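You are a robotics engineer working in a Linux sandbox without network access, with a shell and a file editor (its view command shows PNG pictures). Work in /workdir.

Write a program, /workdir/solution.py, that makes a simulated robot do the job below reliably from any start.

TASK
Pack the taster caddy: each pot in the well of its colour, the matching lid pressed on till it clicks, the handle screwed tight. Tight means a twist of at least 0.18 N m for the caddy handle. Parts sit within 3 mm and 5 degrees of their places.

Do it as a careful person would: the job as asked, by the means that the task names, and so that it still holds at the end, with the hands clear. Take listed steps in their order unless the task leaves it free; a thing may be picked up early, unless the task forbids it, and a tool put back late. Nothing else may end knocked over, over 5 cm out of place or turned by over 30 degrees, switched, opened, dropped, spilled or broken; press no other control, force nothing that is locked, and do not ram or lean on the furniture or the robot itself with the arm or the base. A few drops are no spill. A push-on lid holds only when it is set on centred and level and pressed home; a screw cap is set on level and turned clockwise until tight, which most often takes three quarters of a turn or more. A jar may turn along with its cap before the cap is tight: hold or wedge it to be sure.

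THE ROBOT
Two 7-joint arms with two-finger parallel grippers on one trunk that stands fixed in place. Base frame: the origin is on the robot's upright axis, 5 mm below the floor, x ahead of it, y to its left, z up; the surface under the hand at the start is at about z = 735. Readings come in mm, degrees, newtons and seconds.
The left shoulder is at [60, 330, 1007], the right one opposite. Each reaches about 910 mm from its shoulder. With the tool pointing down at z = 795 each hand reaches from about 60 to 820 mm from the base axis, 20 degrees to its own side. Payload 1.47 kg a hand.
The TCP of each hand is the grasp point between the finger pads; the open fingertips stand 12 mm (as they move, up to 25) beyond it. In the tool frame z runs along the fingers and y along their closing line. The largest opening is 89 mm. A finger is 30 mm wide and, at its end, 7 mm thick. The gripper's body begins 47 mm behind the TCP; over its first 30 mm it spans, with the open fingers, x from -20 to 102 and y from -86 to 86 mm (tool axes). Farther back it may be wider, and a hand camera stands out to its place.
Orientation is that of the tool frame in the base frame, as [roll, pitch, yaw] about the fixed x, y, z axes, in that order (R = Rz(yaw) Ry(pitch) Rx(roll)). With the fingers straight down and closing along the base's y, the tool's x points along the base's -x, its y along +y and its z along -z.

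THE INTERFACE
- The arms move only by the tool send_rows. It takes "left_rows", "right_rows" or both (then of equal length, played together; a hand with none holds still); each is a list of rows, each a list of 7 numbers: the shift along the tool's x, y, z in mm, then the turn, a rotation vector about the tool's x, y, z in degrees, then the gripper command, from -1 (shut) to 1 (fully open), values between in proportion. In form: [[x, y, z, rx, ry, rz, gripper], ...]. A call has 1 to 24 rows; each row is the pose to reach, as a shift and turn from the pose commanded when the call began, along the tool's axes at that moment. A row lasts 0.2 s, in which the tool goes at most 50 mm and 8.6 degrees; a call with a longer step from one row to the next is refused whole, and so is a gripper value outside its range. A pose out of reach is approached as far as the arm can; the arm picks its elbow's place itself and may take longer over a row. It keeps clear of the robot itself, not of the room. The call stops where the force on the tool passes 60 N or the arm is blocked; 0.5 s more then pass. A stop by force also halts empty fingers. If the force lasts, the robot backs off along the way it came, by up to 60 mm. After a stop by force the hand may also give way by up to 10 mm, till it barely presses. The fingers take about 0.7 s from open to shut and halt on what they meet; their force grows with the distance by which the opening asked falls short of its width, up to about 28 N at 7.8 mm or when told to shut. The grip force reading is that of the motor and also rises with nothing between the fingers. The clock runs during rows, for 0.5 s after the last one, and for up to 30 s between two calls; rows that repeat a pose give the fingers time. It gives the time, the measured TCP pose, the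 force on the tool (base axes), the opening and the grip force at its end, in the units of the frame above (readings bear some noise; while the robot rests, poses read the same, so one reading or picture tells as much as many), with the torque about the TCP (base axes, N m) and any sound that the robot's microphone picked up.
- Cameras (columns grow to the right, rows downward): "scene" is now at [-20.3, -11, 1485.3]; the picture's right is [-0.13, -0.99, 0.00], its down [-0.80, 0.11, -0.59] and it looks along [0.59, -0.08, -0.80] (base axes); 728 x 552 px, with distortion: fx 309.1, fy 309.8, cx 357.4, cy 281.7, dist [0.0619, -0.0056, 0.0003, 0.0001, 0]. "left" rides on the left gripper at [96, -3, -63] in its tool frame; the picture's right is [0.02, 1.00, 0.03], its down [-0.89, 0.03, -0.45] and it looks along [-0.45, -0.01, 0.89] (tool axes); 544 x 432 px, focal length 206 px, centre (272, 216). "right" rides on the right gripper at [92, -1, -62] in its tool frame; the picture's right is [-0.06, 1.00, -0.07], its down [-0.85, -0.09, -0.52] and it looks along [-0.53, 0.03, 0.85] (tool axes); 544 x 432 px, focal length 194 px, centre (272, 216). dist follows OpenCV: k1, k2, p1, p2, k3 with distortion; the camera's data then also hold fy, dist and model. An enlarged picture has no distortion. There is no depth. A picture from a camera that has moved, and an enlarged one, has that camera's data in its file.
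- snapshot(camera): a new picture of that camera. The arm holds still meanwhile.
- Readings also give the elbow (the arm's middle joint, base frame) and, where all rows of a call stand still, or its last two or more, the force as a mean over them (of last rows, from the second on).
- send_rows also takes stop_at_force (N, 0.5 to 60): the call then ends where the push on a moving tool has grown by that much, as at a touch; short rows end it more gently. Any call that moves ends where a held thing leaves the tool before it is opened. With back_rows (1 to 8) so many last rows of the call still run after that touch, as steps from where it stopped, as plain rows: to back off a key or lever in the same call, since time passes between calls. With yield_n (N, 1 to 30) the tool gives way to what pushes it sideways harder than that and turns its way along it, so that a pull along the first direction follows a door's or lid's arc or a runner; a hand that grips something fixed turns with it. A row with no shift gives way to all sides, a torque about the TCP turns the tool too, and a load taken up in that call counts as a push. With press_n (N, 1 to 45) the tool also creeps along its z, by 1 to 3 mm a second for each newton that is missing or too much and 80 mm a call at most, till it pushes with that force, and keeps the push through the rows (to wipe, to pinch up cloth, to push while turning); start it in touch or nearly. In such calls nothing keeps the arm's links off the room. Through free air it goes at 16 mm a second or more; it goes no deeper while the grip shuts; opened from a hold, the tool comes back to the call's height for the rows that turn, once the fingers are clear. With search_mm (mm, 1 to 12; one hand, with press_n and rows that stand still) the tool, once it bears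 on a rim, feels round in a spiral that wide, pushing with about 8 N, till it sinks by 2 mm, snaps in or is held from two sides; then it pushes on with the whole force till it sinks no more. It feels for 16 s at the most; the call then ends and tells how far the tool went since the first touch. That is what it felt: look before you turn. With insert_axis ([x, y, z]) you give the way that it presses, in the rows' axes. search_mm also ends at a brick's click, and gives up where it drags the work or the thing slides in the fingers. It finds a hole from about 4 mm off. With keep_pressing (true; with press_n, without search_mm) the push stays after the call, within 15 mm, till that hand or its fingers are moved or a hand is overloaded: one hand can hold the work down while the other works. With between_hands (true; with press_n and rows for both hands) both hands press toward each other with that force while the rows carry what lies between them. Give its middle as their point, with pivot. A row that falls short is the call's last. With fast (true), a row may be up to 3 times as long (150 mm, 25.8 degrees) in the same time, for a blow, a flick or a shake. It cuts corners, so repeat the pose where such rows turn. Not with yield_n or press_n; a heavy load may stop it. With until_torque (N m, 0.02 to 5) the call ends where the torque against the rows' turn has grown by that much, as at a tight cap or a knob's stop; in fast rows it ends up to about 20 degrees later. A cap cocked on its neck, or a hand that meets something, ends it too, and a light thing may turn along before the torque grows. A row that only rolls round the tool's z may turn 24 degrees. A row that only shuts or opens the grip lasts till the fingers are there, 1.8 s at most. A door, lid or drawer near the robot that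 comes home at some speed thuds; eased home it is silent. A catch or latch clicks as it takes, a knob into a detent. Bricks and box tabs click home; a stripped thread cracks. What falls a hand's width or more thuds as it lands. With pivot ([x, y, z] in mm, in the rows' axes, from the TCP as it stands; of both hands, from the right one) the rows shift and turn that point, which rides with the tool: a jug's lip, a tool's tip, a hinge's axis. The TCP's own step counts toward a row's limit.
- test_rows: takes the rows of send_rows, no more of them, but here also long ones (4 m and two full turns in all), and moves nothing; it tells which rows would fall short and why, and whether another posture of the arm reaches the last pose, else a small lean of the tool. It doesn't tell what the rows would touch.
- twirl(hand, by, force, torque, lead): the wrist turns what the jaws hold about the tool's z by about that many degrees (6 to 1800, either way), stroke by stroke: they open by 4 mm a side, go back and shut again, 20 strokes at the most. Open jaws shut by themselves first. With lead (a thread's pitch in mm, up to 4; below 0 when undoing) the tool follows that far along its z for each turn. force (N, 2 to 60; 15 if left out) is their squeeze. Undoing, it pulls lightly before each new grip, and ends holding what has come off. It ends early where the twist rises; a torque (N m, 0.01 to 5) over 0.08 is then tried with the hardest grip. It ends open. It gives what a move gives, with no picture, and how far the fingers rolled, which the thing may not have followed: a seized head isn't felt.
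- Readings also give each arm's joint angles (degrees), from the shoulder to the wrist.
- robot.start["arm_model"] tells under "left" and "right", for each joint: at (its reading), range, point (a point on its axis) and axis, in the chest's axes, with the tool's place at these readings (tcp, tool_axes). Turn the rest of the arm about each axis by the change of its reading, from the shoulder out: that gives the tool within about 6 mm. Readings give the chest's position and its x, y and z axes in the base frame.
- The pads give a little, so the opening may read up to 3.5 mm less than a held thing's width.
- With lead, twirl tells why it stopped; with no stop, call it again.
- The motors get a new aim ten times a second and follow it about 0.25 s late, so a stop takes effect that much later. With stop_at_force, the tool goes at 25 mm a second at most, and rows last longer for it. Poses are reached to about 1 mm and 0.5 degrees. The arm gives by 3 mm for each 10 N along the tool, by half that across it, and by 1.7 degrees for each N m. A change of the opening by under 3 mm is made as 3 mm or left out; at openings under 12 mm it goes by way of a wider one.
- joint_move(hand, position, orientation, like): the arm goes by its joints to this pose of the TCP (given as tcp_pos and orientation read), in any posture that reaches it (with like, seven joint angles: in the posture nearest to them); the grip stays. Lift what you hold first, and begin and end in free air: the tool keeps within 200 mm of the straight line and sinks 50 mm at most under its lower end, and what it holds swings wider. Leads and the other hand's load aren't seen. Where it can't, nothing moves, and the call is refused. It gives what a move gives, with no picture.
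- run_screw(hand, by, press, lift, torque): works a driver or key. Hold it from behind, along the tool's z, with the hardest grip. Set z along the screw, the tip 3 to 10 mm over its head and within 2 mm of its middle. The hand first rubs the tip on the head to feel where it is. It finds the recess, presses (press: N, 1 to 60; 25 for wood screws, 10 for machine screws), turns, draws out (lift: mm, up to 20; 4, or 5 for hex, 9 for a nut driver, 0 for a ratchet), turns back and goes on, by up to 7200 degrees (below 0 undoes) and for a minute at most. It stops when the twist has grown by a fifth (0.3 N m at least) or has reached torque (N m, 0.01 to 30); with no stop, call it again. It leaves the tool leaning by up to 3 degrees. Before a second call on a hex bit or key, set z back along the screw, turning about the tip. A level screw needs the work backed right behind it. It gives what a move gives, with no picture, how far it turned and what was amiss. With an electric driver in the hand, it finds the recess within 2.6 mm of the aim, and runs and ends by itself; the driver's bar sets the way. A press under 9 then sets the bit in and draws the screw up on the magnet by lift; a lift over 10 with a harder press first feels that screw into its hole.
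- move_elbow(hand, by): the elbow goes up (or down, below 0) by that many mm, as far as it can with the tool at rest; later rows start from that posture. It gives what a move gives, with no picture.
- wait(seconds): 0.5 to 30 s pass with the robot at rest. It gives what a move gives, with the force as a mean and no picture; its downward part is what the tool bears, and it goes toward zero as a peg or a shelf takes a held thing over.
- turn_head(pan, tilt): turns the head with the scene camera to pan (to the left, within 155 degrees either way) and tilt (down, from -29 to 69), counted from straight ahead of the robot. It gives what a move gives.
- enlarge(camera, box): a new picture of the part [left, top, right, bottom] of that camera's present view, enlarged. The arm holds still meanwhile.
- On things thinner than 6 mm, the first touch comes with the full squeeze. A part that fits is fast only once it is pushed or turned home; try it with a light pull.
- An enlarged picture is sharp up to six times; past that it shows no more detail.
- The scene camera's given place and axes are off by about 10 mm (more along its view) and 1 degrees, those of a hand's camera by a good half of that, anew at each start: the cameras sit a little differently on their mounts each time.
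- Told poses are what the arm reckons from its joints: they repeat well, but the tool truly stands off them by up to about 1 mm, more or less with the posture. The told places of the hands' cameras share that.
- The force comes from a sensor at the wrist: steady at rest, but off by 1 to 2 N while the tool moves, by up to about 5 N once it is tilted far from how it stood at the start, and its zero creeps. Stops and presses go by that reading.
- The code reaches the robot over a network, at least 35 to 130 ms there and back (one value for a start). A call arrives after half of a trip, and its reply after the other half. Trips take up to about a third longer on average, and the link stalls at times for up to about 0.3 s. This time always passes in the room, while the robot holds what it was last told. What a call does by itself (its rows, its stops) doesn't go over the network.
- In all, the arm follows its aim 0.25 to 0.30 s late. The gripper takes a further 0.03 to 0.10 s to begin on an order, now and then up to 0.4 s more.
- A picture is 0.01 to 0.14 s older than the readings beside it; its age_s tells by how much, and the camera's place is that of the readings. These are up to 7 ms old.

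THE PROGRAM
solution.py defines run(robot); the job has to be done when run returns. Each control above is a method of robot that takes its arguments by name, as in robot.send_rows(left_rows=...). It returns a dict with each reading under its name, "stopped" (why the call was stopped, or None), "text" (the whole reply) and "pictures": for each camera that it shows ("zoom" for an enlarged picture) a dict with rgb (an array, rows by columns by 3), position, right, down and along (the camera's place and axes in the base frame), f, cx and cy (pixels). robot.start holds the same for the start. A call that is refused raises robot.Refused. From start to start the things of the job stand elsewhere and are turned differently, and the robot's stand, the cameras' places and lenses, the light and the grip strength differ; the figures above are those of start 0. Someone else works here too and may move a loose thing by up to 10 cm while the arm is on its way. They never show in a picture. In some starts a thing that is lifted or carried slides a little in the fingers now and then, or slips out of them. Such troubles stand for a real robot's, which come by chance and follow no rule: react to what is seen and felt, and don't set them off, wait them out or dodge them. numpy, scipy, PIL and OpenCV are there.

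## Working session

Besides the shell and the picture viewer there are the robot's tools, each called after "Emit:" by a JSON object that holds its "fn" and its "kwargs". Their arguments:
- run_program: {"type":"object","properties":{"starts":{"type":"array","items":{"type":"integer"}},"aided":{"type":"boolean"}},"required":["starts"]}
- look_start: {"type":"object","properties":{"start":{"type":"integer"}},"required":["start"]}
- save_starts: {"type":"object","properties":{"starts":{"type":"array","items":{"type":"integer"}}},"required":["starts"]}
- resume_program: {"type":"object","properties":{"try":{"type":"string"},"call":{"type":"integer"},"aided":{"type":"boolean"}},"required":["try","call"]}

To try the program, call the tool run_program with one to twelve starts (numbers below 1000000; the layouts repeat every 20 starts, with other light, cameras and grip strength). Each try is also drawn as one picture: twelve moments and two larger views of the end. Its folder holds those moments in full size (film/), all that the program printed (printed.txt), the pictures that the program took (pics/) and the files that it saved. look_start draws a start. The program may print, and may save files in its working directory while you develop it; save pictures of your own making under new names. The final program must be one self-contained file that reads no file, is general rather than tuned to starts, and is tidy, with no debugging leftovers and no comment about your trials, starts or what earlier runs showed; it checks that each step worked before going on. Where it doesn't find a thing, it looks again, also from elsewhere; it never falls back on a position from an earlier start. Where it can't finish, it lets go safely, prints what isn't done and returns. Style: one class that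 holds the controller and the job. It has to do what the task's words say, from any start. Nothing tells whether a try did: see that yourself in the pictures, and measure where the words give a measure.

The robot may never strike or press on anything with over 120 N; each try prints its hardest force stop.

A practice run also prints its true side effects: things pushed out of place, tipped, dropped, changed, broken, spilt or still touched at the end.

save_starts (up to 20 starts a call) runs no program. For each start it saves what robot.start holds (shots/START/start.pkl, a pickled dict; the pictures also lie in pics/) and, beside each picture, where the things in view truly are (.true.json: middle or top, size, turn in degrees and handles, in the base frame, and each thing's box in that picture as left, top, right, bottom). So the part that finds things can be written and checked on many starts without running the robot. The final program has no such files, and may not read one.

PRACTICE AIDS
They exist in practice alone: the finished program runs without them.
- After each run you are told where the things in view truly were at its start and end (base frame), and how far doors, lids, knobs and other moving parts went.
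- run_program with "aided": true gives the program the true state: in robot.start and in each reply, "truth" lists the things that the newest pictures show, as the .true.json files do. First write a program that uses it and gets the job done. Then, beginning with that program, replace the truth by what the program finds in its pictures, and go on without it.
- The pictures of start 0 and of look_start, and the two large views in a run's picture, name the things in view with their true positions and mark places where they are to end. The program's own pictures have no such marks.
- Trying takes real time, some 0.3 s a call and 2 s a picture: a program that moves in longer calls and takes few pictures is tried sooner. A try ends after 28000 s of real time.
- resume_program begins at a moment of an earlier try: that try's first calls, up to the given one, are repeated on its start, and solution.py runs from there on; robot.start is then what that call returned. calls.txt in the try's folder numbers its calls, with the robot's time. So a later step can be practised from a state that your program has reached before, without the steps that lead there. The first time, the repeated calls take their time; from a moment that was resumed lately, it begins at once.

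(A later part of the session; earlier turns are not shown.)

Emit:
{"fn": "run_program", "kwargs": {"starts": [0,1,2,3,4,5,6,8,9,12,15,17], "aided": true}}

```text
start 0: the program ran to its end; ended at 89 s after 61 calls; force stops 0; side effects: none; picture: runs/010_start0/film.png
truly, at the start (base frame, mm): taster caddy middle [601.0, -33.0, 757.0], turned -163.0 degrees; red cracker pot middle [663.0, -196.0, 774.0], turned -109.0 degrees; green cracker pot middle [511.0, -338.0, 774.0], turned -122.0 degrees; orange cracker pot middle [426.0, 237.0, 774.0], turned 36.0 degrees; cream cracker pot middle [638.0, 282.0, 774.0], turned 121.0 degrees; red pot lid middle [583.0, 182.0, 750.0], turned 75.0 degrees; green pot lid middle [467.0, -258.0, 750.0], turned 62.0 degrees; orange pot lid middle [438.0, 131.0, 750.0], turned 111.0 degrees; cream pot lid middle [388.0, -152.0, 746.0], turned -114.0 degrees; caddy handle middle [426.0, -352.0, 758.0], turned -116.0 degrees; caddy parts board middle [549.0, 207.0, 739.0], turned -89.0 degrees; caddy parts board middle [540.0, -263.0, 739.0], turned -90.0 degrees; caddy leaflet middle [860.0, -4.0, 868.0], turned -87.0 degrees
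truly, at the end (base frame, mm): taster caddy middle [601.0, -33.0, 757.0], turned -163.0 degrees; red cracker pot middle [663.0, -196.0, 774.0], turned -109.0 degrees; green cracker pot middle [511.0, -338.0, 774.0], turned -122.0 degrees; orange cracker pot middle [426.0, 237.0, 774.0], turned 36.0 degrees; cream cracker pot middle [638.0, 282.0, 774.0], turned 121.0 degrees; red pot lid middle [583.0, 182.0, 750.0], turned 75.0 degrees; green pot lid middle [467.0, -258.0, 750.0], turned 62.0 degrees; orange pot lid middle [438.0, 131.0, 750.0], turned 111.0 degrees; cream pot lid middle [388.0, -152.0, 746.0], turned -114.0 degrees; caddy handle middle [426.0, -352.0, 758.0], turned -116.0 degrees; brown mailer right front ear middle [379.0, -782.0, 737.0], turned to -0.0 degrees (shut 90.0, open 0.0); brown mailer front wall middle [462.0, -693.0, 737.0], turned to 0.0 degrees (shut 90.0, open 0.0); brown mailer right outer wall middle [440.0, -844.0, 737.0], turned to 0.0 degrees (shut 90.0, open 0.0); brown mailer right wall top middle [420.0, -865.0, 737.0], turned to 0.0 degrees (shut 90.0, open 0.0); brown mailer left front ear middle [547.0, -605.0, 737.0], turned to -0.0 degrees (shut 90.0, open 0.0); brown mailer right inner wall middle [399.0, -887.0, 737.0], turned to 0.0 degrees (shut 90.0, open 0.0)
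truly, parts that move: brown mailer right front ear turns from 90 (shut) to 0 (open) degrees: -0 at the start, -0 to -0 on the way, -0 at the end; brown mailer front wall turns from 90 (shut) to 0 (open) degrees: 0 at the start, 0 to 0 on the way, 0 at the end; brown mailer right outer wall turns from 90 (shut) to 0 (open) degrees: 0 at the start, 0 to 0 on the way, 0 at the end; brown mailer right wall top turns from 90 (shut) to 0 (open) degrees: 0 at the start, 0 to 0 on the way, 0 at the end; brown mailer left front ear turns from 90 (shut) to 0 (open) degrees: -0 at the start, -0 to -0 on the way, -0 at the end; brown mailer right inner wall turns from 90 (shut) to 0 (open) degrees: 0 at the start, 0 to 0 on the way, 0 at the end; brown mailer left inner wall turns from 90 (shut) to 0 (open) degrees: 0 at the start, 0 to 0 on the way, 0 at the end; brown mailer left wall top turns from 90 (shut) to 0 (open) degrees: 0 at the start, 0 to 0 on the way, 0 at the end

start 1: the program ran to its end; ended at 94 s after 63 calls; force stops 0; side effects: none; picture: runs/010_start1/film.png
truly, at the start (base frame, mm): taster caddy middle [629.0, 45.0, 760.0], turned -78.0 degrees; red cracker pot middle [541.0, 281.0, 776.0], turned -60.0 degrees; green cracker pot middle [665.0, 253.0, 776.0], turned 13.0 degrees; orange cracker pot middle [618.0, -144.0, 776.0], turned -67.0 degrees; cream cracker pot middle [539.0, -214.0, 776.0], turned -16.0 degrees; red pot lid middle [745.0, -222.0, 754.0], turned 58.0 degrees; green pot lid middle [685.0, 431.0, 752.0], turned 49.0 degrees; orange pot lid middle [524.0, 172.0, 754.0], turned -153.0 degrees; cream pot lid middle [731.0, 274.0, 754.0], turned -79.0 degrees; caddy handle middle [769.0, -116.0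, 761.0], turned 44.0 degrees; caddy parts board middle [645.0, -202.0, 744.0], turned 86.0 degrees; caddy parts board middle [574.0, 298.0, 744.0], turned 110.0 degrees
truly, at the end (base frame, mm): taster caddy middle [629.0, 45.0, 760.0], turned -78.0 degrees; red cracker pot middle [541.0, 281.0, 776.0], turned -60.0 degrees; green cracker pot middle [665.0, 253.0, 776.0], turned 13.0 degrees; orange cracker pot middle [618.0, -144.0, 776.0], turned -67.0 degrees; cream cracker pot middle [539.0, -214.0, 776.0], turned -16.0 degrees; red pot lid middle [745.0, -222.0, 754.0], turned 58.0 degrees; green pot lid middle [685.0, 431.0, 752.0], turned 49.0 degrees; orange pot lid middle [524.0, 172.0, 754.0], turned -153.0 degrees; cream pot lid middle [731.0, 274.0, 754.0], turned -79.0 degrees; caddy handle middle [769.0, -116.0, 761.0], turned 44.0 degrees; brown mailer right front ear middle [541.0, -650.0, 741.0], turned to -0.0 degrees (shut 90.0, open 0.0)
truly, parts that move: brown mailer right front ear turns from 90 (shut) to 0 (open) degrees: -0 at the start, -0 to -0 on the way, -0 at the end; brown mailer left front ear turns from 90 (shut) to 0 (open) degrees: -0 at the start, -0 to -0 on the way, -0 at the end; brown mailer left inner wall turns from 90 (shut) to 0 (open) degrees: 0 at the start, 0 to 0 on the way, 0 at the end; brown mailer left wall top turns from 90 (shut) to 0 (open) degrees: 0 at the start, 0 to 0 on the way, 0 at the end; brown mailer left outer wall turns from 90 (shut) to 0 (open) degrees: 0 at the start, 0 to 0 on the way, 0 at the end; brown mailer front wall turns from 90 (shut) to 0 (open) degrees: 0 at the start, 0 to 0 on the way, 0 at the end

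start 2: the program ran to its end; ended at 99 s after 63 calls; force stops 0; side effects: none; picture: runs/010_start2/film.png
truly, at the start (base frame, mm): taster caddy middle [580.0, 130.0, 747.0], turned 8.0 degrees; red cracker pot middle [543.0, -143.0, 763.0], turned 29.0 degrees; green cracker pot middle [611.0, 417.0, 755.0], turned 80.0 degrees; orange cracker pot middle [368.0, -96.0, 758.0], turned -82.0 degrees; cream cracker pot middle [550.0, 297.0, 763.0], turned -16.0 degrees; red pot lid middle [341.0, 225.0, 740.0], turned 78.0 degrees; green pot lid middle [352.0, 346.0, 742.0], turned -120.0 degrees; orange pot lid middle [569.0, -63.0, 742.0], turned 25.0 degrees; cream pot lid middle [412.0, -180.0, 742.0], turned 125.0 degrees; caddy handle middle [453.0, -113.0, 752.0], turned -140.0 degrees; caddy parts board middle [528.0, -153.0, 732.0], turned -100.0 degrees; caddy parts board middle [451.0, 336.0, 732.0], turned -86.0 degrees; caddy leaflet middle [848.0, 58.0, 861.0], turned -92.0 degrees
truly, at the end (base frame, mm): taster caddy middle [580.0, 130.0, 747.0], turned 8.0 degrees; red cracker pot middle [543.0, -143.0, 763.0], turned 29.0 degrees; green cracker pot middle [611.0, 417.0, 755.0], turned 80.0 degrees; orange cracker pot middle [368.0, -96.0, 758.0], turned -82.0 degrees; cream cracker pot middle [550.0, 297.0, 763.0], turned -16.0 degrees; red pot lid middle [341.0, 225.0, 740.0], turned 78.0 degrees; green pot lid middle [352.0, 346.0, 742.0], turned -120.0 degrees; orange pot lid middle [569.0, -63.0, 742.0], turned 25.0 degrees; cream pot lid middle [412.0, -180.0, 742.0], turned 125.0 degrees; caddy handle middle [453.0, -113.0, 752.0], turned -140.0 degrees; brown mailer left front ear middle [355.0,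 -550.0, 730.0], turned to -0.0 degrees (shut 90.0, open 0.0); brown mailer front wall middle [425.0, -650.0, 730.0], turned to 0.0 degrees (shut 90.0, open 0.0); brown mailer left outer wall middle [424.0, -497.0, 730.0], turned to 0.0 degrees (shut 90.0, open 0.0); brown mailer left wall top middle [407.0, -472.0, 730.0], turned to 0.0 degrees (shut 90.0, open 0.0); brown mailer left inner wall middle [390.0, -449.0, 730.0], turned to 0.0 degrees (shut 90.0, open 0.0); brown mailer middle [497.0, -599.0, 730.0], turned -54.0 degrees
truly, parts that move: brown mailer left front ear turns from 90 (shut) to 0 (open) degrees: -0 at the start, -0 to -0 on the way, -0 at the end; brown mailer front wall turns from 90 (shut) to 0 (open) degrees: 0 at the start, 0 to 0 on the way, 0 at the end; brown mailer left outer wall turns from 90 (shut) to 0 (open) degrees: 0 at the start, 0 to 0 on the way, 0 at the end; brown mailer left wall top turns from 90 (shut) to 0 (open) degrees: 0 at the start, 0 to 0 on the way, 0 at the end; brown mailer left inner wall turns from 90 (shut) to 0 (open) degrees: 0 at the start, 0 to 0 on the way, 0 at the end; brown mailer left lid wing turns from 90 (shut) to 0 (open) degrees: 0 at the start, 0 to 0 on the way, 0 at the end; brown mailer left back ear turns from 90 (shut) to 0 (open) degrees: 0 at the start, 0 to 0 on the way, 0 at the end; brown mailer tuck flap turns from 90 (shut) to 0 (open) degrees: -0 at the start, -0 to -0 on the way, -0 at the end

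start 3: the program ran to its end; ended at 92 s after 63 calls; force stops 0; side effects: none; picture: runs/010_start3/film.png
truly, at the start (base frame, mm): taster caddy middle [607.0, 26.0, 746.0], turned -99.0 degrees; red cracker pot middle [435.0, -292.0, 762.0], turned 78.0 degrees; green cracker pot middle [750.0, 260.0, 762.0], turned 142.0 degrees; orange cracker pot middle [642.0, -234.0, 762.0], turned -151.0 degrees; cream cracker pot middle [560.0, 227.0, 762.0], turned 128.0 degrees; red pot lid middle [456.0, 137.0, 736.0], turned 158.0 degrees; green pot lid middle [549.0, -291.0, 739.0], turned 26.0 degrees; orange pot lid middle [456.0, -156.0, 739.0], turned 116.0 degrees; cream pot lid middle [585.0, 292.0, 739.0], turned -155.0 degrees; caddy handle middle [547.0, -230.0, 750.0], turned -156.0 degrees; caddy parts board middle [609.0, 237.0, 729.0], turned -100.0 degrees; caddy parts board middle [547.0, -206.0, 729.0], turned -96.0 degrees
truly, at the end (base frame, mm): taster caddy middle [607.0, 26.0, 746.0], turned -99.0 degrees; red cracker pot middle [435.0, -292.0, 762.0], turned 78.0 degrees; green cracker pot middle [750.0, 260.0, 762.0], turned 142.0 degrees; orange cracker pot middle [642.0, -234.0, 762.0], turned -151.0 degrees; cream cracker pot middle [560.0, 227.0, 762.0], turned 128.0 degrees; red pot lid middle [456.0, 137.0, 736.0], turned 158.0 degrees; green pot lid middle [549.0, -291.0, 739.0], turned 26.0 degrees; orange pot lid middle [456.0, -156.0, 739.0], turned 116.0 degrees; cream pot lid middle [585.0, 292.0, 739.0], turned -155.0 degrees; caddy handle middle [547.0, -230.0, 750.0], turned -156.0 degrees; brown mailer right front ear middle [336.0, -658.0, 727.0], turned to -0.0 degrees (shut 90.0, open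 0.0); brown mailer right inner wall middle [343.0, -764.0, 727.0], turned to 0.0 degrees (shut 90.0, open 0.0); brown mailer right wall top middle [366.0, -745.0, 727.0], turned to 0.0 degrees (shut 90.0, open 0.0); brown mailer right outer wall middle [389.0, -726.0, 727.0], turned to 0.0 degrees (shut 90.0, open 0.0); brown mailer front wall middle [429.0, -579.0, 727.0], turned to 0.0 degrees (shut 90.0, open 0.0); brown mailer middle [485.0, -646.0, 727.0], turned -140.0 degrees
truly, parts that move: brown mailer right front ear turns from 90 (shut) to 0 (open) degrees: -0 at the start, -0 to -0 on the way, -0 at the end; brown mailer right inner wall turns from 90 (shut) to 0 (open) degrees: 0 at the start, 0 to 0 on the way, 0 at the end; brown mailer right wall top turns from 90 (shut) to 0 (open) degrees: 0 at the start, 0 to 0 on the way, 0 at the end; brown mailer right outer wall turns from 90 (shut) to 0 (open) degrees: 0 at the start, 0 to 0 on the way, 0 at the end; brown mailer front wall turns from 90 (shut) to 0 (open) degrees: 0 at the start, 0 to 0 on the way, 0 at the end; brown mailer left front ear turns from 90 (shut) to 0 (open) degrees: -0 at the start, -0 to -0 on the way, -0 at the end; brown mailer left inner wall turns from 90 (shut) to 0 (open) degrees: 0 at the start, 0 to 0 on the way, 0 at the end; brown mailer left wall top turns from 90 (shut) to 0 (open) degrees: 0 at the start, 0 to 0 on the way, 0 at the end
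low elbow left [750. 249. 882.] [163.4, -67.5, -116.2, 46.7, -56.1, 88.0, -76.5]

start 4: the program ran to its end; ended at 95 s after 61 calls; force stops 0; side effects: none; picture: runs/010_start4/film.png
truly, at the start (base frame, mm): taster caddy middle [618.0, -115.0, 748.0], turned -95.0 degrees; red cracker pot middle [704.0, 46.0, 764.0], turned 15.0 degrees; green cracker pot middle [516.0, -297.0, 764.0], turned -142.0 degrees; orange cracker pot middle [560.0, -388.0, 764.0], turned 128.0 degrees; cream cracker pot middle [770.0, 39.0, 764.0], turned 151.0 degrees; red pot lid middle [695.0, 133.0, 742.0], turned 94.0 degrees; green pot lid middle [566.0, 141.0, 742.0], turned -55.0 degrees; orange pot lid middle [607.0, -305.0, 742.0], turned -83.0 degrees; cream pot lid middle [455.0, -235.0, 742.0], turned -95.0 degrees; caddy handle middle [653.0, -264.0, 752.0], turned -56.0 degrees; caddy parts board middle [582.0, -318.0, 733.0], turned -95.0 degrees; caddy parts board middle [631.0, 108.0, 733.0], turned -89.0 degrees; brown mailer left inner wall middle [376.0, -652.0, 730.0], turned to 0.0 degrees (shut 90.0, open 0.0); brown mailer left lid wing middle [567.0, -626.0, 730.0], turned to 0.0 degrees (shut 90.0, open 0.0); brown mailer left back ear middle [482.0, -660.0, 730.0], turned to 0.0 degrees (shut 90.0, open 0.0); brown mailer left wall top middle [391.0, -677.0, 730.0], turned to 0.0 degrees (shut 90.0, open 0.0)
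truly, at the end (base frame, mm): taster caddy middle [618.0, -115.0, 748.0], turned -95.0 degrees; red cracker pot middle [704.0, 46.0, 764.0], turned 15.0 degrees; green cracker pot middle [516.0, -297.0, 764.0], turned -142.0 degrees; orange cracker pot middle [560.0, -388.0, 764.0], turned 128.0 degrees; cream cracker pot middle [770.0, 39.0, 764.0], turned 151.0 degrees; red pot lid middle [695.0, 133.0, 742.0], turned 94.0 degrees; green pot lid middle [566.0, 141.0, 742.0], turned -55.0 degrees; orange pot lid middle [607.0, -305.0, 742.0], turned -83.0 degrees; cream pot lid middle [455.0, -235.0, 742.0], turned -95.0 degrees; caddy handle middle [653.0, -264.0, 752.0], turned -56.0 degrees; brown mailer left inner wall middle [376.0, -652.0, 730.0], turned to 0.0 degrees (shut 90.0, open 0.0); brown mailer left wall top middle [391.0, -677.0, 730.0], turned to 0.0 degrees (shut 90.0, open 0.0); brown mailer left front ear middle [334.0, -750.0, 730.0], turned to -0.0 degrees (shut 90.0, open 0.0); brown mailer left outer wall middle [407.0, -703.0, 730.0], turned to 0.0 degrees (shut 90.0, open 0.0); brown mailer left back ear middle [482.0, -660.0, 730.0], turned to 0.0 degrees (shut 90.0, open 0.0); brown mailer front wall middle [397.0, -855.0, 730.0], turned to 0.0 degrees (shut 90.0, open 0.0)
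truly, parts that move: brown mailer left inner wall turns from 90 (shut) to 0 (open) degrees: 0 at the start, 0 to 0 on the way, 0 at the end; brown mailer left lid wing turns from 90 (shut) to 0 (open) degrees: 0 at the start, 0 to 0 on the way, 0 at the end; brown mailer left back ear turns from 90 (shut) to 0 (open) degrees: 0 at the start, 0 to 0 on the way, 0 at the end; brown mailer left wall top turns from 90 (shut) to 0 (open) degrees: 0 at the start, 0 to 0 on the way, 0 at the end; brown mailer left front ear turns from 90 (shut) to 0 (open) degrees: -0 at the start, -0 to -0 on the way, -0 at the end; brown mailer left outer wall turns from 90 (shut) to 0 (open) degrees: 0 at the start, 0 to 0 on the way, 0 at the end; brown mailer front wall turns from 90 (shut) to 0 (open) degrees: 0 at the start, 0 to 0 on the way, 0 at the end; brown mailer tuck flap turns from 90 (shut) to 0 (open) degrees: -0 at the start, -0 to -0 on the way, -0 at the end

start 5: the program ran to its end; ended at 91 s after 61 calls; force stops 0; side effects: none; picture: runs/010_start5/film.png
truly, at the start (base frame, mm): taster caddy middle [615.0, 39.0, 745.0], turned -90.0 degrees; red cracker pot middle [541.0, 378.0, 760.0], turned -155.0 degrees; green cracker pot middle [586.0, 208.0, 760.0], turned 21.0 degrees; orange cracker pot middle [660.0, -187.0, 760.0], turned -139.0 degrees; cream cracker pot middle [639.0, -304.0, 760.0], turned -75.0 degrees; red pot lid middle [363.0, 176.0, 737.0], turned 17.0 degrees; green pot lid middle [496.0, -250.0, 740.0], turned 152.0 degrees; orange pot lid middle [418.0, 288.0, 740.0], turned -22.0 degrees; cream pot lid middle [462.0, -144.0, 737.0], turned 123.0 degrees; caddy handle middle [552.0, -175.0, 749.0],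 turned 11.0 degrees; caddy parts board middle [498.0, 252.0, 731.0], turned -63.0 degrees; caddy parts board middle [605.0, -231.0, 731.0], turned -80.0 degrees; brown mailer left inner wall middle [527.0, -510.0, 728.0], turned to 0.0 degrees (shut 90.0, open 0.0); brown mailer left wall top middle [546.0, -532.0, 728.0], turned to 0.0 degrees (shut 90.0, open 0.0); brown mailer left back ear middle [633.0, -502.0, 728.0], turned to 0.0 degrees (shut 90.0, open 0.0); brown mailer left outer wall middle [565.0, -555.0, 728.0], turned to 0.0 degrees (shut 90.0, open 0.0)
truly, at the end (base frame, mm): taster caddy middle [615.0, 39.0, 745.0], turned -90.0 degrees; red cracker pot middle [541.0, 378.0, 760.0], turned -155.0 degrees; green cracker pot middle [586.0, 208.0, 760.0], turned 21.0 degrees; orange cracker pot middle [660.0, -187.0, 760.0], turned -139.0 degrees; cream cracker pot middle [639.0, -304.0, 760.0], turned -75.0 degrees; red pot lid middle [363.0, 176.0, 737.0], turned 17.0 degrees; green pot lid middle [496.0, -250.0, 740.0], turned 152.0 degrees; orange pot lid middle [418.0, 288.0, 740.0], turned -22.0 degrees; cream pot lid middle [462.0, -144.0, 737.0], turned 123.0 degrees; caddy handle middle [552.0, -175.0, 749.0], turned 11.0 degrees; brown mailer left front ear middle [500.0, -613.0, 728.0], turned to -0.0 degrees (shut 90.0, open 0.0); brown mailer left inner wall middle [527.0, -510.0, 728.0], turned to 0.0 degrees (shut 90.0, open 0.0); brown mailer left wall top middle [546.0, -532.0, 728.0], turned to 0.0 degrees (shut 90.0, open 0.0); brown mailer left outer wall middle [565.0, -555.0, 728.0], turned to 0.0 degrees (shut 90.0, open 0.0)
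truly, parts that move: brown mailer left inner wall turns from 90 (shut) to 0 (open) degrees: 0 at the start, 0 to 0 on the way, 0 at the end; brown mailer left wall top turns from 90 (shut) to 0 (open) degrees: 0 at the start, 0 to 0 on the way, 0 at the end; brown mailer left back ear turns from 90 (shut) to 0 (open) degrees: 0 at the start, 0 to 0 on the way, 0 at the end; brown mailer left outer wall turns from 90 (shut) to 0 (open) degrees: 0 at the start, 0 to 0 on the way, 0 at the end; brown mailer left lid wing turns from 90 (shut) to 0 (open) degrees: 0 at the start, 0 to 0 on the way, 0 at the end; brown mailer left front ear turns from 90 (shut) to 0 (open) degrees: -0 at the start, -0 to -0 on the way, -0 at the end; brown mailer tuck flap turns from 90 (shut) to 0 (open) degrees: -0 at the start, -0 to -0 on the way, -0 at the end

start 6: the program ran to its end; ended at 106 s after 110 calls; force stops 0; side effects: none; picture: runs/010_start6/film.png
truly, at the start (base frame, mm): taster caddy middle [586.0, -28.0, 749.0], turned -163.0 degrees; red cracker pot middle [710.0, -392.0, 757.0], turned -146.0 degrees; green cracker pot middle [590.0, -342.0, 765.0], turned -19.0 degrees; orange cracker pot middle [554.0, 257.0, 765.0], turned -103.0 degrees; cream cracker pot middle [739.0, 235.0, 765.0], turned -74.0 degrees; red pot lid middle [499.0, 135.0, 742.0], turned 169.0 degrees; green pot lid middle [490.0, -324.0, 742.0], turned -39.0 degrees; orange pot lid middle [751.0, 162.0, 742.0], turned 36.0 degrees; cream pot lid middle [482.0, -215.0, 742.0], turned -63.0 degrees; caddy handle middle [604.0, -182.0, 748.0], turned 143.0 degrees; brown mailer left lid wing middle [537.0, -513.0, 729.0], turned to 0.0 degrees (shut 90.0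, open 0.0); caddy parts board middle [620.0, -263.0, 732.0], turned -83.0 degrees; caddy parts board middle [629.0, 210.0, 732.0], turned -89.0 degrees; brown mailer left back ear middle [475.0, -579.0, 729.0], turned to 0.0 degrees (shut 90.0, open 0.0); brown mailer tuck flap middle [670.0, -505.0, 729.0], turned to -0.0 degrees (shut 90.0, open 0.0); brown mailer lid middle [625.0, -573.0, 729.0], turned to -0.0 degrees (shut 90.0, open 0.0)
truly, at the end (base frame, mm): taster caddy middle [586.0, -28.0, 749.0], turned -163.0 degrees; red cracker pot middle [710.0, -392.0, 757.0], turned -146.0 degrees; green cracker pot middle [590.0, -342.0, 765.0], turned -19.0 degrees; orange cracker pot middle [554.0, 257.0, 765.0], turned -103.0 degrees; cream cracker pot middle [739.0, 235.0, 765.0], turned -74.0 degrees; red pot lid middle [499.0, 135.0, 742.0], turned 169.0 degrees; green pot lid middle [490.0, -324.0, 742.0], turned -39.0 degrees; orange pot lid middle [751.0, 162.0, 742.0], turned 36.0 degrees; cream pot lid middle [482.0, -215.0, 742.0], turned -63.0 degrees; caddy handle middle [604.0, -182.0, 748.0], turned 143.0 degrees; brown mailer left lid wing middle [537.0, -513.0, 729.0], turned to 0.0 degrees (shut 90.0, open 0.0); brown mailer left back ear middle [475.0, -579.0, 729.0], turned to 0.0 degrees (shut 90.0, open 0.0); brown mailer left inner wall middle [375.0, -617.0, 729.0], turned to 0.0 degrees (shut 90.0, open 0.0); brown mailer left wall top middle [399.0, -633.0, 729.0], turned to 0.0 degrees (shut 90.0, open 0.0); brown mailer left outer wall middle [424.0, -650.0, 729.0], turned to 0.0 degrees (shut 90.0, open 0.0); caddy parts board middle [620.0, -263.0, 732.0], turned -83.0 degrees
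truly, parts that move: brown mailer left lid wing turns from 90 (shut) to 0 (open) degrees: 0 at the start, 0 to 0 on the way, 0 at the end; brown mailer left back ear turns from 90 (shut) to 0 (open) degrees: 0 at the start, 0 to 0 on the way, 0 at the end; brown mailer tuck flap turns from 90 (shut) to 0 (open) degrees: -0 at the start, -0 to -0 on the way, -0 at the end; brown mailer lid turns from 90 (shut) to 0 (open) degrees: -0 at the start, -0 to -0 on the way, -0 at the end; brown mailer left inner wall turns from 90 (shut) to 0 (open) degrees: 0 at the start, 0 to 0 on the way, 0 at the end; brown mailer left wall top turns from 90 (shut) to 0 (open) degrees: 0 at the start, 0 to 0 on the way, 0 at the end; brown mailer left outer wall turns from 90 (shut) to 0 (open) degrees: 0 at the start, 0 to 0 on the way, 0 at the end
15.4, -77.0, 155.8, -175.3]
low elbow right [ 593. -325.  886.] [126.6, -107.9, -24.8, 115.4, -77.0, 155.8, -175.3]
FAIL right [ 577. -331.  886.] 25 0 0 12 [-156.  -89.  149.] None [126.6, -107.9, -24.8, 115.4, -77.0, 155.8, -175.3]
low elbow right [ 577. -331.  886.] [126.6, -107.9, -24.8, 115.4, -77.0, 155.8, -175.3]
FAIL right [ 493. -307.  863.] 85 0 0 46 [ -72. -113.  172.] None [126.6, -107.9, -24.8, 115.4, -77.0, 155.8, -175.3]
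low elbow right [ 493. -307.  863.] [126.6, -107.9, -24.8, 115.4, -77.0, 155.8, -175.3]
FAIL right [ 477. -313.  863.] 25 0 0 13 [ -56. -107.  172.] None [126.6, -107.9, -24.8, 115.4, -77.0, 155.8, -175.3]
low elbow right [ 477. -313.  863.] [126.6, -107.9, -24.8, 115.4, -77.0, 155.8, -175.3]
FAIL right [ 480. -198.  863.] 85 0 0 46 [ -60. -222.  172.] None [126.6, -107.9, -24.8, 115.4, -77.0, 155.8, -175.3]
low elbow right [ 480. -198.  863.] [126.6, -107.9, -24.8, 115.4, -77.0, 155.8, -175.3]
FAIL right [ 466. -208.  863.] 25 0 0 12 [ -46. -212.  172.] None [126.6, -107.9, -24.8, 115.4, -77.0, 155.8, -175.3]
low elbow right [ 466. -208.  863.] [126.6, -107.9, -24.8, 115.4, -77.0, 155.8, -175.3]
FAIL right [ 602. -165.  869.] 85 0 0 55 [-182. -255.  166.] None [126.6, -107.9, -24.8, 115.4, -77.0, 155.8, -175.3]
low elbow right [ 602. -165.  869.] [126.6, -107.9, -24.8, 115.4, -77.0, 155.8, -175.3]
FAIL right [ 588. -175.  869.] 25 0 0 12 [-168. -245.  166.] None [126.6, -107.9, -24.8, 115.4, -77.0, 155.8, -175.3]
low elbow right [ 588. -175.  869.] [126.6, -107.9, -24.8, 115.4, -77.0, 155.8, -175.3]
park fail t: 106.4
left_tcp_pos: [239.7, 620.1, 1019.6]
left_orientation: [-179.8, 0.1, -82.0]
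left_wrist_force: [0.3, -0.3, 0.0]
left_ft_torque: [0.06, 0.05, 0.01]
left_width: 88.9
left_grasp_force: 0.1
left_joint angles: [-8.7, -36.5, -38.8, 132.8, -22.4, 77.8, -118.7]
left_elbow: [-85.0, 341.0, 1266.9]
right_tcp_pos: [420.7, -419.9, 1035.1]
right_orientation: [-179.9, 0.0, -125.8]
right_wrist_force: [-0.1, 0.1, -0.3]
right_ft_torque: [0.0, -0.01, 0.0]
right_width: 88.9
right_grasp_force: 0.0
right_joint angles: [126.6, -107.9, -24.8, 115.4, -77.0, 155.8, -175.3]
right_elbow: [252.9, -553.0, 962.0]
right hand out of reach, approached as far as the arm can: row 1 (row 1: the arm would meet the robot's body; short by 9.0 mm and 7.0 degrees)
right joints allow a turn about the tool's z of: [360.0, 0.0]
chest position: [-0.0, 0.1, 1006.9]
chest axes: [[1.0, 0.0, 0.0], [0.0, 1.0, 0.0], [0.0, 0.0, 1.0]]
head pan, tilt: [-0.1, 52.0]

start 8: the program ran to its end; ended at 94 s after 61 calls; force stops 0; side effects: none; picture: runs/010_start8/film.png
truly, at the start (base frame, mm): taster caddy middle [578.0, 66.0, 741.0], turned 107.0 degrees; red cracker pot middle [534.0, -259.0, 758.0], turned -79.0 degrees; green cracker pot middle [510.0, 316.0, 758.0], turned -173.0 degrees; orange cracker pot middle [421.0, -258.0, 758.0], turned 142.0 degrees; cream cracker pot middle [363.0, 373.0, 758.0], turned 110.0 degrees; red pot lid middle [590.0, -182.0, 735.0], turned -61.0 degrees; green pot lid middle [452.0, -156.0, 735.0], turned -159.0 degrees; orange pot lid middle [645.0, 243.0, 727.0], turned 52.0 degrees; cream pot lid middle [327.0, 299.0, 735.0], turned -154.0 degrees; caddy handle middle [414.0, -98.0, 742.0], turned 174.0 degrees; caddy parts board middle [473.0, 328.0, 725.0], turned -99.0 degrees; caddy parts board middle [536.0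, -192.0, 725.0], turned -88.0 degrees
truly, at the end (base frame, mm): taster caddy middle [578.0, 66.0, 741.0], turned 107.0 degrees; red cracker pot middle [534.0, -259.0, 758.0], turned -79.0 degrees; green cracker pot middle [510.0, 316.0, 758.0], turned -173.0 degrees; orange cracker pot middle [421.0, -258.0, 758.0], turned 142.0 degrees; cream cracker pot middle [363.0, 373.0, 758.0], turned 110.0 degrees; red pot lid middle [590.0, -182.0, 735.0], turned -61.0 degrees; green pot lid middle [452.0, -156.0, 735.0], turned -159.0 degrees; orange pot lid middle [645.0, 243.0, 727.0], turned 52.0 degrees; cream pot lid middle [327.0, 299.0, 735.0], turned -154.0 degrees; caddy handle middle [414.0, -98.0, 742.0], turned 174.0 degrees; brown mailer left front ear middle [413.0, -530.0, 722.0], turned to -0.0 degrees (shut 90.0, open 0.0); brown mailer front wall middle [446.0, -648.0, 722.0], turned to 0.0 degrees (shut 90.0, open 0.0); brown mailer left outer wall middle [495.0, -503.0, 722.0], turned to 0.0 degrees (shut 90.0, open 0.0); brown mailer right front ear middle [482.0, -764.0, 722.0], turned to -0.0 degrees (shut 90.0, open 0.0); brown mailer left wall top middle [487.0, -474.0, 722.0], turned to 0.0 degrees (shut 90.0, open 0.0); brown mailer middle [530.0, -623.0, 722.0], turned -74.0 degrees
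truly, parts that move: brown mailer left front ear turns from 90 (shut) to 0 (open) degrees: -0 at the start, -0 to -0 on the way, -0 at the end; brown mailer front wall turns from 90 (shut) to 0 (open) degrees: 0 at the start, 0 to 0 on the way, 0 at the end; brown mailer left outer wall turns from 90 (shut) to 0 (open) degrees: 0 at the start, 0 to 0 on the way, 0 at the end; brown mailer right front ear turns from 90 (shut) to 0 (open) degrees: -0 at the start, -0 to -0 on the way, -0 at the end; brown mailer left wall top turns from 90 (shut) to 0 (open) degrees: 0 at the start, 0 to 0 on the way, 0 at the end; brown mailer left inner wall turns from 90 (shut) to 0 (open) degrees: 0 at the start, 0 to 0 on the way, 0 at the end; brown mailer left back ear turns from 90 (shut) to 0 (open) degrees: 0 at the start, 0 to 0 on the way, 0 at the end; brown mailer left lid wing turns from 90 (shut) to 0 (open) degrees: 0 at the start, 0 to 0 on the way, 0 at the end

start 9: the program ran to its end; ended at 92 s after 62 calls; force stops 0; side effects: none; picture: runs/010_start9/film.png
truly, at the start (base frame, mm): taster caddy middle [536.0, -55.0, 750.0], turned -57.0 degrees; red cracker pot middle [646.0, 221.0, 766.0], turned -93.0 degrees; green cracker pot middle [444.0, 250.0, 766.0], turned -138.0 degrees; orange cracker pot middle [551.0, -239.0, 766.0], turned -99.0 degrees; cream cracker pot middle [682.0, -351.0, 766.0], turned 179.0 degrees; red pot lid middle [490.0, -259.0, 745.0], turned 88.0 degrees; green pot lid middle [411.0, -216.0, 742.0], turned 10.0 degrees; orange pot lid middle [565.0, -359.0, 745.0], turned -91.0 degrees; cream pot lid middle [609.0, 138.0, 745.0], turned -85.0 degrees; caddy handle middle [622.0, -237.0,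 750.0], turned 170.0 degrees; caddy parts board middle [552.0, -312.0, 736.0], turned 92.0 degrees; caddy parts board middle [581.0, 184.0, 736.0], turned 91.0 degrees
truly, at the end (base frame, mm): taster caddy middle [536.0, -55.0, 750.0], turned -57.0 degrees; red cracker pot middle [646.0, 221.0, 766.0], turned -93.0 degrees; green cracker pot middle [444.0, 250.0, 766.0], turned -138.0 degrees; orange cracker pot middle [551.0, -239.0, 766.0], turned -99.0 degrees; cream cracker pot middle [682.0, -351.0, 766.0], turned 179.0 degrees; red pot lid middle [490.0, -259.0, 745.0], turned 88.0 degrees; green pot lid middle [411.0, -216.0, 742.0], turned 10.0 degrees; orange pot lid middle [565.0, -359.0, 745.0], turned -91.0 degrees; cream pot lid middle [609.0, 138.0, 745.0], turned -85.0 degrees; caddy handle middle [622.0, -237.0, 750.0], turned 170.0 degrees; brown mailer left inner wall middle [426.0, -638.0, 733.0], turned to 0.0 degrees (shut 90.0, open 0.0); brown mailer left front ear middle [391.0, -739.0, 733.0], turned to -0.0 degrees (shut 90.0, open 0.0); brown mailer left wall top middle [443.0, -662.0, 733.0], turned to 0.0 degrees (shut 90.0, open 0.0); brown mailer left outer wall middle [460.0, -686.0, 733.0], turned to 0.0 degrees (shut 90.0, open 0.0); brown mailer left back ear middle [533.0, -639.0, 733.0], turned to 0.0 degrees (shut 90.0, open 0.0); brown mailer front wall middle [461.0, -839.0, 733.0], turned to 0.0 degrees (shut 90.0, open 0.0)
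truly, parts that move: brown mailer left inner wall turns from 90 (shut) to 0 (open) degrees: 0 at the start, 0 to 0 on the way, 0 at the end; brown mailer left front ear turns from 90 (shut) to 0 (open) degrees: -0 at the start, -0 to -0 on the way, -0 at the end; brown mailer left wall top turns from 90 (shut) to 0 (open) degrees: 0 at the start, 0 to 0 on the way, 0 at the end; brown mailer left outer wall turns from 90 (shut) to 0 (open) degrees: 0 at the start, 0 to 0 on the way, 0 at the end; brown mailer left back ear turns from 90 (shut) to 0 (open) degrees: 0 at the start, 0 to 0 on the way, 0 at the end; brown mailer front wall turns from 90 (shut) to 0 (open) degrees: 0 at the start, 0 to 0 on the way, 0 at the end; brown mailer left lid wing turns from 90 (shut) to 0 (open) degrees: 0 at the start, 0 to 0 on the way, 0 at the end; brown mailer tuck flap turns from 90 (shut) to 0 (open) degrees: -0 at the start, -0 to -0 on the way, -0 at the end

start 12: the program ran to its end; ended at 95 s after 63 calls; force stops 0; side effects: none; picture: runs/010_start12/film.png
truly, at the start (base frame, mm): taster caddy middle [642.0, -111.0, 740.0], turned -84.0 degrees; red cracker pot middle [684.0, -368.0, 755.0], turned -64.0 degrees; green cracker pot middle [729.0, 173.0, 747.0], turned -19.0 degrees; orange cracker pot middle [451.0, -317.0, 755.0], turned 162.0 degrees; cream cracker pot middle [667.0, 11.0, 751.0], turned 88.0 degrees; red pot lid middle [602.0, 164.0, 735.0], turned 155.0 degrees; green pot lid middle [504.0, -309.0, 735.0], turned -168.0 degrees; orange pot lid middle [454.0, -419.0, 735.0], turned -142.0 degrees; cream pot lid middle [467.0, 17.0, 735.0], turned 65.0 degrees; caddy handle middle [682.0, -266.0, 740.0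], turned -25.0 degrees; caddy parts board middle [565.0, -346.0, 725.0], turned -87.0 degrees; caddy parts board middle [561.0, 106.0, 725.0], turned -76.0 degrees; caddy leaflet middle [889.0, -229.0, 854.0], turned -102.0 degrees
truly, at the end (base frame, mm): taster caddy middle [642.0, -111.0, 740.0], turned -84.0 degrees; red cracker pot middle [684.0, -368.0, 755.0], turned -64.0 degrees; green cracker pot middle [729.0, 173.0, 747.0], turned -19.0 degrees; orange cracker pot middle [451.0, -317.0, 755.0], turned 162.0 degrees; cream cracker pot middle [667.0, 11.0, 751.0], turned 88.0 degrees; red pot lid middle [602.0, 164.0, 735.0], turned 155.0 degrees; green pot lid middle [504.0, -309.0, 735.0], turned -168.0 degrees; orange pot lid middle [454.0, -419.0, 735.0], turned -142.0 degrees; cream pot lid middle [467.0, 17.0, 735.0], turned 65.0 degrees; caddy handle middle [682.0, -266.0, 740.0], turned -25.0 degrees; brown mailer left front ear middle [458.0, -741.0, 722.0], turned to -0.0 degrees (shut 90.0, open 0.0); brown mailer front wall middle [388.0, -841.0, 722.0], turned to 0.0 degrees (shut 90.0, open 0.0); brown mailer right front ear middle [319.0, -942.0, 722.0], turned to -0.0 degrees (shut 90.0, open 0.0); brown mailer left outer wall middle [531.0, -788.0, 722.0], turned to 0.0 degrees (shut 90.0, open 0.0)
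truly, parts that move: brown mailer left front ear turns from 90 (shut) to 0 (open) degrees: -0 at the start, -0 to -0 on the way, -0 at the end; brown mailer front wall turns from 90 (shut) to 0 (open) degrees: 0 at the start, 0 to 0 on the way, 0 at the end; brown mailer right front ear turns from 90 (shut) to 0 (open) degrees: -0 at the start, -0 to -0 on the way, -0 at the end; brown mailer left outer wall turns from 90 (shut) to 0 (open) degrees: 0 at the start, 0 to 0 on the way, 0 at the end; brown mailer left inner wall turns from 90 (shut) to 0 (open) degrees: 0 at the start, 0 to 0 on the way, 0 at the end; brown mailer left wall top turns from 90 (shut) to 0 (open) degrees: 0 at the start, 0 to 0 on the way, 0 at the end

start 15: the program ran to its end; ended at 92 s after 61 calls; force stops 0; side effects: none; picture: runs/010_start15/film.png
truly, at the start (base frame, mm): taster caddy middle [606.0, -30.0, 741.0], turned 13.0 degrees; red cracker pot middle [549.0, -283.0, 756.0], turned -141.0 degrees; green cracker pot middle [737.0, 183.0, 749.0], turned -172.0 degrees; orange cracker pot middle [578.0, -388.0, 756.0], turned -36.0 degrees; cream cracker pot middle [456.0, 84.0, 754.0], turned 56.0 degrees; red pot lid middle [448.0, -177.0, 736.0], turned 99.0 degrees; green pot lid middle [493.0, 273.0, 736.0], turned 122.0 degrees; orange pot lid middle [630.0, 304.0, 736.0], turned -123.0 degrees; cream pot lid middle [620.0, -331.0, 736.0], turned 162.0 degrees; caddy handle middle [454.0, -333.0, 745.0], turned 129.0 degrees; caddy parts board middle [560.0, 213.0, 726.0], turned -85.0 degrees; caddy parts board middle [513.0, -269.0, 726.0], turned -113.0 degrees
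truly, at the end (base frame, mm): taster caddy middle [606.0, -30.0, 741.0], turned 13.0 degrees; red cracker pot middle [549.0, -283.0, 756.0], turned -141.0 degrees; green cracker pot middle [737.0, 183.0, 749.0], turned -172.0 degrees; orange cracker pot middle [578.0, -388.0, 756.0], turned -36.0 degrees; cream cracker pot middle [456.0, 84.0, 754.0], turned 56.0 degrees; red pot lid middle [448.0, -177.0, 736.0], turned 99.0 degrees; green pot lid middle [493.0, 273.0, 736.0], turned 122.0 degrees; orange pot lid middle [630.0, 304.0, 736.0], turned -123.0 degrees; cream pot lid middle [620.0, -331.0, 736.0], turned 162.0 degrees; caddy handle middle [454.0, -333.0, 745.0], turned 129.0 degrees; brown mailer front wall middle [341.0, -672.0, 724.0], turned to 0.0 degrees (shut 90.0, open 0.0); brown mailer right front ear middle [244.0, -747.0, 724.0], turned to -0.0 degrees (shut 90.0, open 0.0); brown mailer middle [394.0, -741.0, 724.0], turned -142.0 degrees; brown mailer left front ear middle [438.0, -598.0, 724.0], turned to -0.0 degrees (shut 90.0, open 0.0); brown mailer right outer wall middle [295.0, -817.0, 724.0], turned to 0.0 degrees (shut 90.0, open 0.0); brown mailer right wall top middle [271.0, -836.0, 724.0], turned to 0.0 degrees (shut 90.0, open 0.0)
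truly, parts that move: brown mailer front wall turns from 90 (shut) to 0 (open) degrees: 0 at the start, 0 to 0 on the way, 0 at the end; brown mailer right front ear turns from 90 (shut) to 0 (open) degrees: -0 at the start, -0 to -0 on the way, -0 at the end; brown mailer left front ear turns from 90 (shut) to 0 (open) degrees: -0 at the start, -0 to -0 on the way, -0 at the end; brown mailer right outer wall turns from 90 (shut) to 0 (open) degrees: 0 at the start, 0 to 0 on the way, 0 at the end; brown mailer right wall top turns from 90 (shut) to 0 (open) degrees: 0 at the start, 0 to 0 on the way, 0 at the end; brown mailer left inner wall turns from 90 (shut) to 0 (open) degrees: 0 at the start, 0 to 0 on the way, 0 at the end; brown mailer left wall top turns from 90 (shut) to 0 (open) degrees: 0 at the start, 0 to 0 on the way, 0 at the end; brown mailer left outer wall turns from 90 (shut) to 0 (open) degrees: 0 at the start, 0 to 0 on the way, 0 at the end

start 17: the program ran to its end; ended at 100 s after 62 calls; force stops 0; side effects: none; picture: runs/010_start17/film.png
truly, at the start (base frame, mm): taster caddy middle [557.0, 189.0, 757.0], turned -70.0 degrees; red cracker pot middle [710.0, -100.0, 773.0], turned -73.0 degrees; green cracker pot middle [579.0, 471.0, 773.0], turned 78.0 degrees; orange cracker pot middle [590.0, -59.0, 773.0], turned 56.0 degrees; cream cracker pot middle [343.0, 248.0, 765.0], turned -12.0 degrees; red pot lid middle [354.0, 444.0, 750.0], turned -71.0 degrees; green pot lid middle [425.0, -142.0, 748.0], turned -101.0 degrees; orange pot lid middle [440.0, 429.0, 750.0], turned -71.0 degrees; cream pot lid middle [505.0, 18.0, 750.0], turned 94.0 degrees; caddy handle middle [605.0, 89.0,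 753.0], turned 83.0 degrees; caddy parts board middle [478.0, 400.0, 740.0], turned -70.0 degrees; caddy parts board middle [570.0, -67.0, 740.0], turned -86.0 degrees; caddy leaflet middle [829.0, 245.0, 869.0], turned -83.0 degrees
truly, at the end (base frame, mm): taster caddy middle [557.0, 189.0, 757.0], turned -70.0 degrees; red cracker pot middle [710.0, -100.0, 773.0], turned -73.0 degrees; green cracker pot middle [579.0, 471.0, 773.0], turned 78.0 degrees; orange cracker pot middle [590.0, -59.0, 773.0], turned 56.0 degrees; cream cracker pot middle [343.0, 248.0, 765.0], turned -12.0 degrees; red pot lid middle [354.0, 444.0, 750.0], turned -71.0 degrees; green pot lid middle [425.0, -142.0, 748.0], turned -101.0 degrees; orange pot lid middle [440.0, 429.0, 750.0], turned -71.0 degrees; cream pot lid middle [505.0, 18.0, 750.0], turned 94.0 degrees; caddy handle middle [605.0, 89.0, 753.0], turned 83.0 degrees; brown mailer right front ear middle [556.0, -651.0, 738.0], turned to -0.0 degrees (shut 90.0, open 0.0); caddy parts board middle [478.0, 400.0, 740.0], turned -70.0 degrees
truly, parts that move: brown mailer right front ear turns from 90 (shut) to 0 (open) degrees: -0 at the start, -0 to -0 on the way, -0 at the end; brown mailer left inner wall turns from 90 (shut) to 0 (open) degrees: 0 at the start, 0 to 0 on the way, 0 at the end; brown mailer left wall top turns from 90 (shut) to 0 (open) degrees: 0 at the start, 0 to 0 on the way, 0 at the end; brown mailer left front ear turns from 90 (shut) to 0 (open) degrees: -0 at the start, -0 to -0 on the way, -0 at the end; brown mailer left outer wall turns from 90 (shut) to 0 (open) degrees: 0 at the start, 0 to 0 on the way, 0 at the end
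```

```bash
cd /workdir
head -4 runs/010_start6/printed.txt; head -8 runs/010_start6/calls.txt | tr '\n' ';'; python3 -c "
import pickle
for i in range(20):
    s=pickle.load(open(f'shots/{i}/start.pkl','rb')); print(i,[round(x) for x in s['left_joint angles']],[round(x) for x in s['right_joint angles']])
"
```

```text
park fail t: 9.3
left_tcp_pos: [241.3, 619.2, 1020.1]
left_orientation: [-179.8, 0.0, -82.0]
left_wrist_force: [0.2, -0.6, -0.3]
1 4.4 s send_rows;2 6.8 s send_rows;3 7.7 s send_rows;4 8.5 s send_rows;5 9.3 s send_rows;6 10.6 s turn_head;7 10.7 s snapshot;8 10.8 s enlarge;0 [25, 0, 8, 113, 0, 66, -147] [64, -36, -36, 124, -20, 87, -146]
1 [33, -33, -17, 127, -9, 85, -160] [28, 2, 7, 107, 0, 71, -145]
2 [-58, -15, 34, 120, 9, 73, 152] [5, 22, 33, 88, -12, 74, -140]
3 [88, -42, -64, 126, -38, 78, -140] [28, -5, 2, 114, 0, 71, -150]
4 [44, -21, -8, 120, -3, 80, -144] [73, -45, -55, 130, -36, 82, -146]
5 [45, -8, -15, 115, -2, 73, -150] [81, -46, -56, 123, -37, 87, -143]
6 [34, -6, -4, 113, 0, 73, -150] [80, -44, -62, 116, -38, 88, -152]
7 [35, 12, 8, 86, -2, 82, -137] [-52, -54, 27, 150, 22, 80, 141]
8 [62, -35, -47, 127, -25, 80, -155] [30, 10, 12, 91, -2, 79, -138]
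9 [30, -5, 0, 112, 0, 73, -150] [83, -45, -57, 124, -36, 86, -141]
10 [76, -14, -48, 109, -10, 80, -150] [91, -38, -52, 118, -29, 88, -132]
11 [73, -22, -44, 125, -16, 72, -144] [66, -19, -37, 120, -12, 76, -146]
12 [73, -23, -44, 125, -17, 72, -143] [105, -36, -80, 112, -36, 78, -143]
13 [48, -11, -19, 113, -4, 78, -150] [66, -23, -38, 125, -14, 74, -146]
14 [34, -5, -5, 121, 0, 64, -151] [66, -21, -37, 119, -12, 78, -146]
15 [73, -25, -48, 120, -19, 78, -148] [43, -9, -14, 113, -2, 76, -150]
16 [35, 13, 8, 96, -2, 71, -136] [-77, -28, 44, 123, 19, 79, 140]
17 [-69, -13, 53, 122, 11, 66, 159] [2, 13, 32, 90, -7, 79, -145]
18 [70, -33, -40, 122, -20, 85, -143] [66, -18, -37, 121, -11, 74, -146]
19 [52, -17, -26, 124, -8, 72, -150] [56, -11, -26, 114, -5, 75, -149]
```

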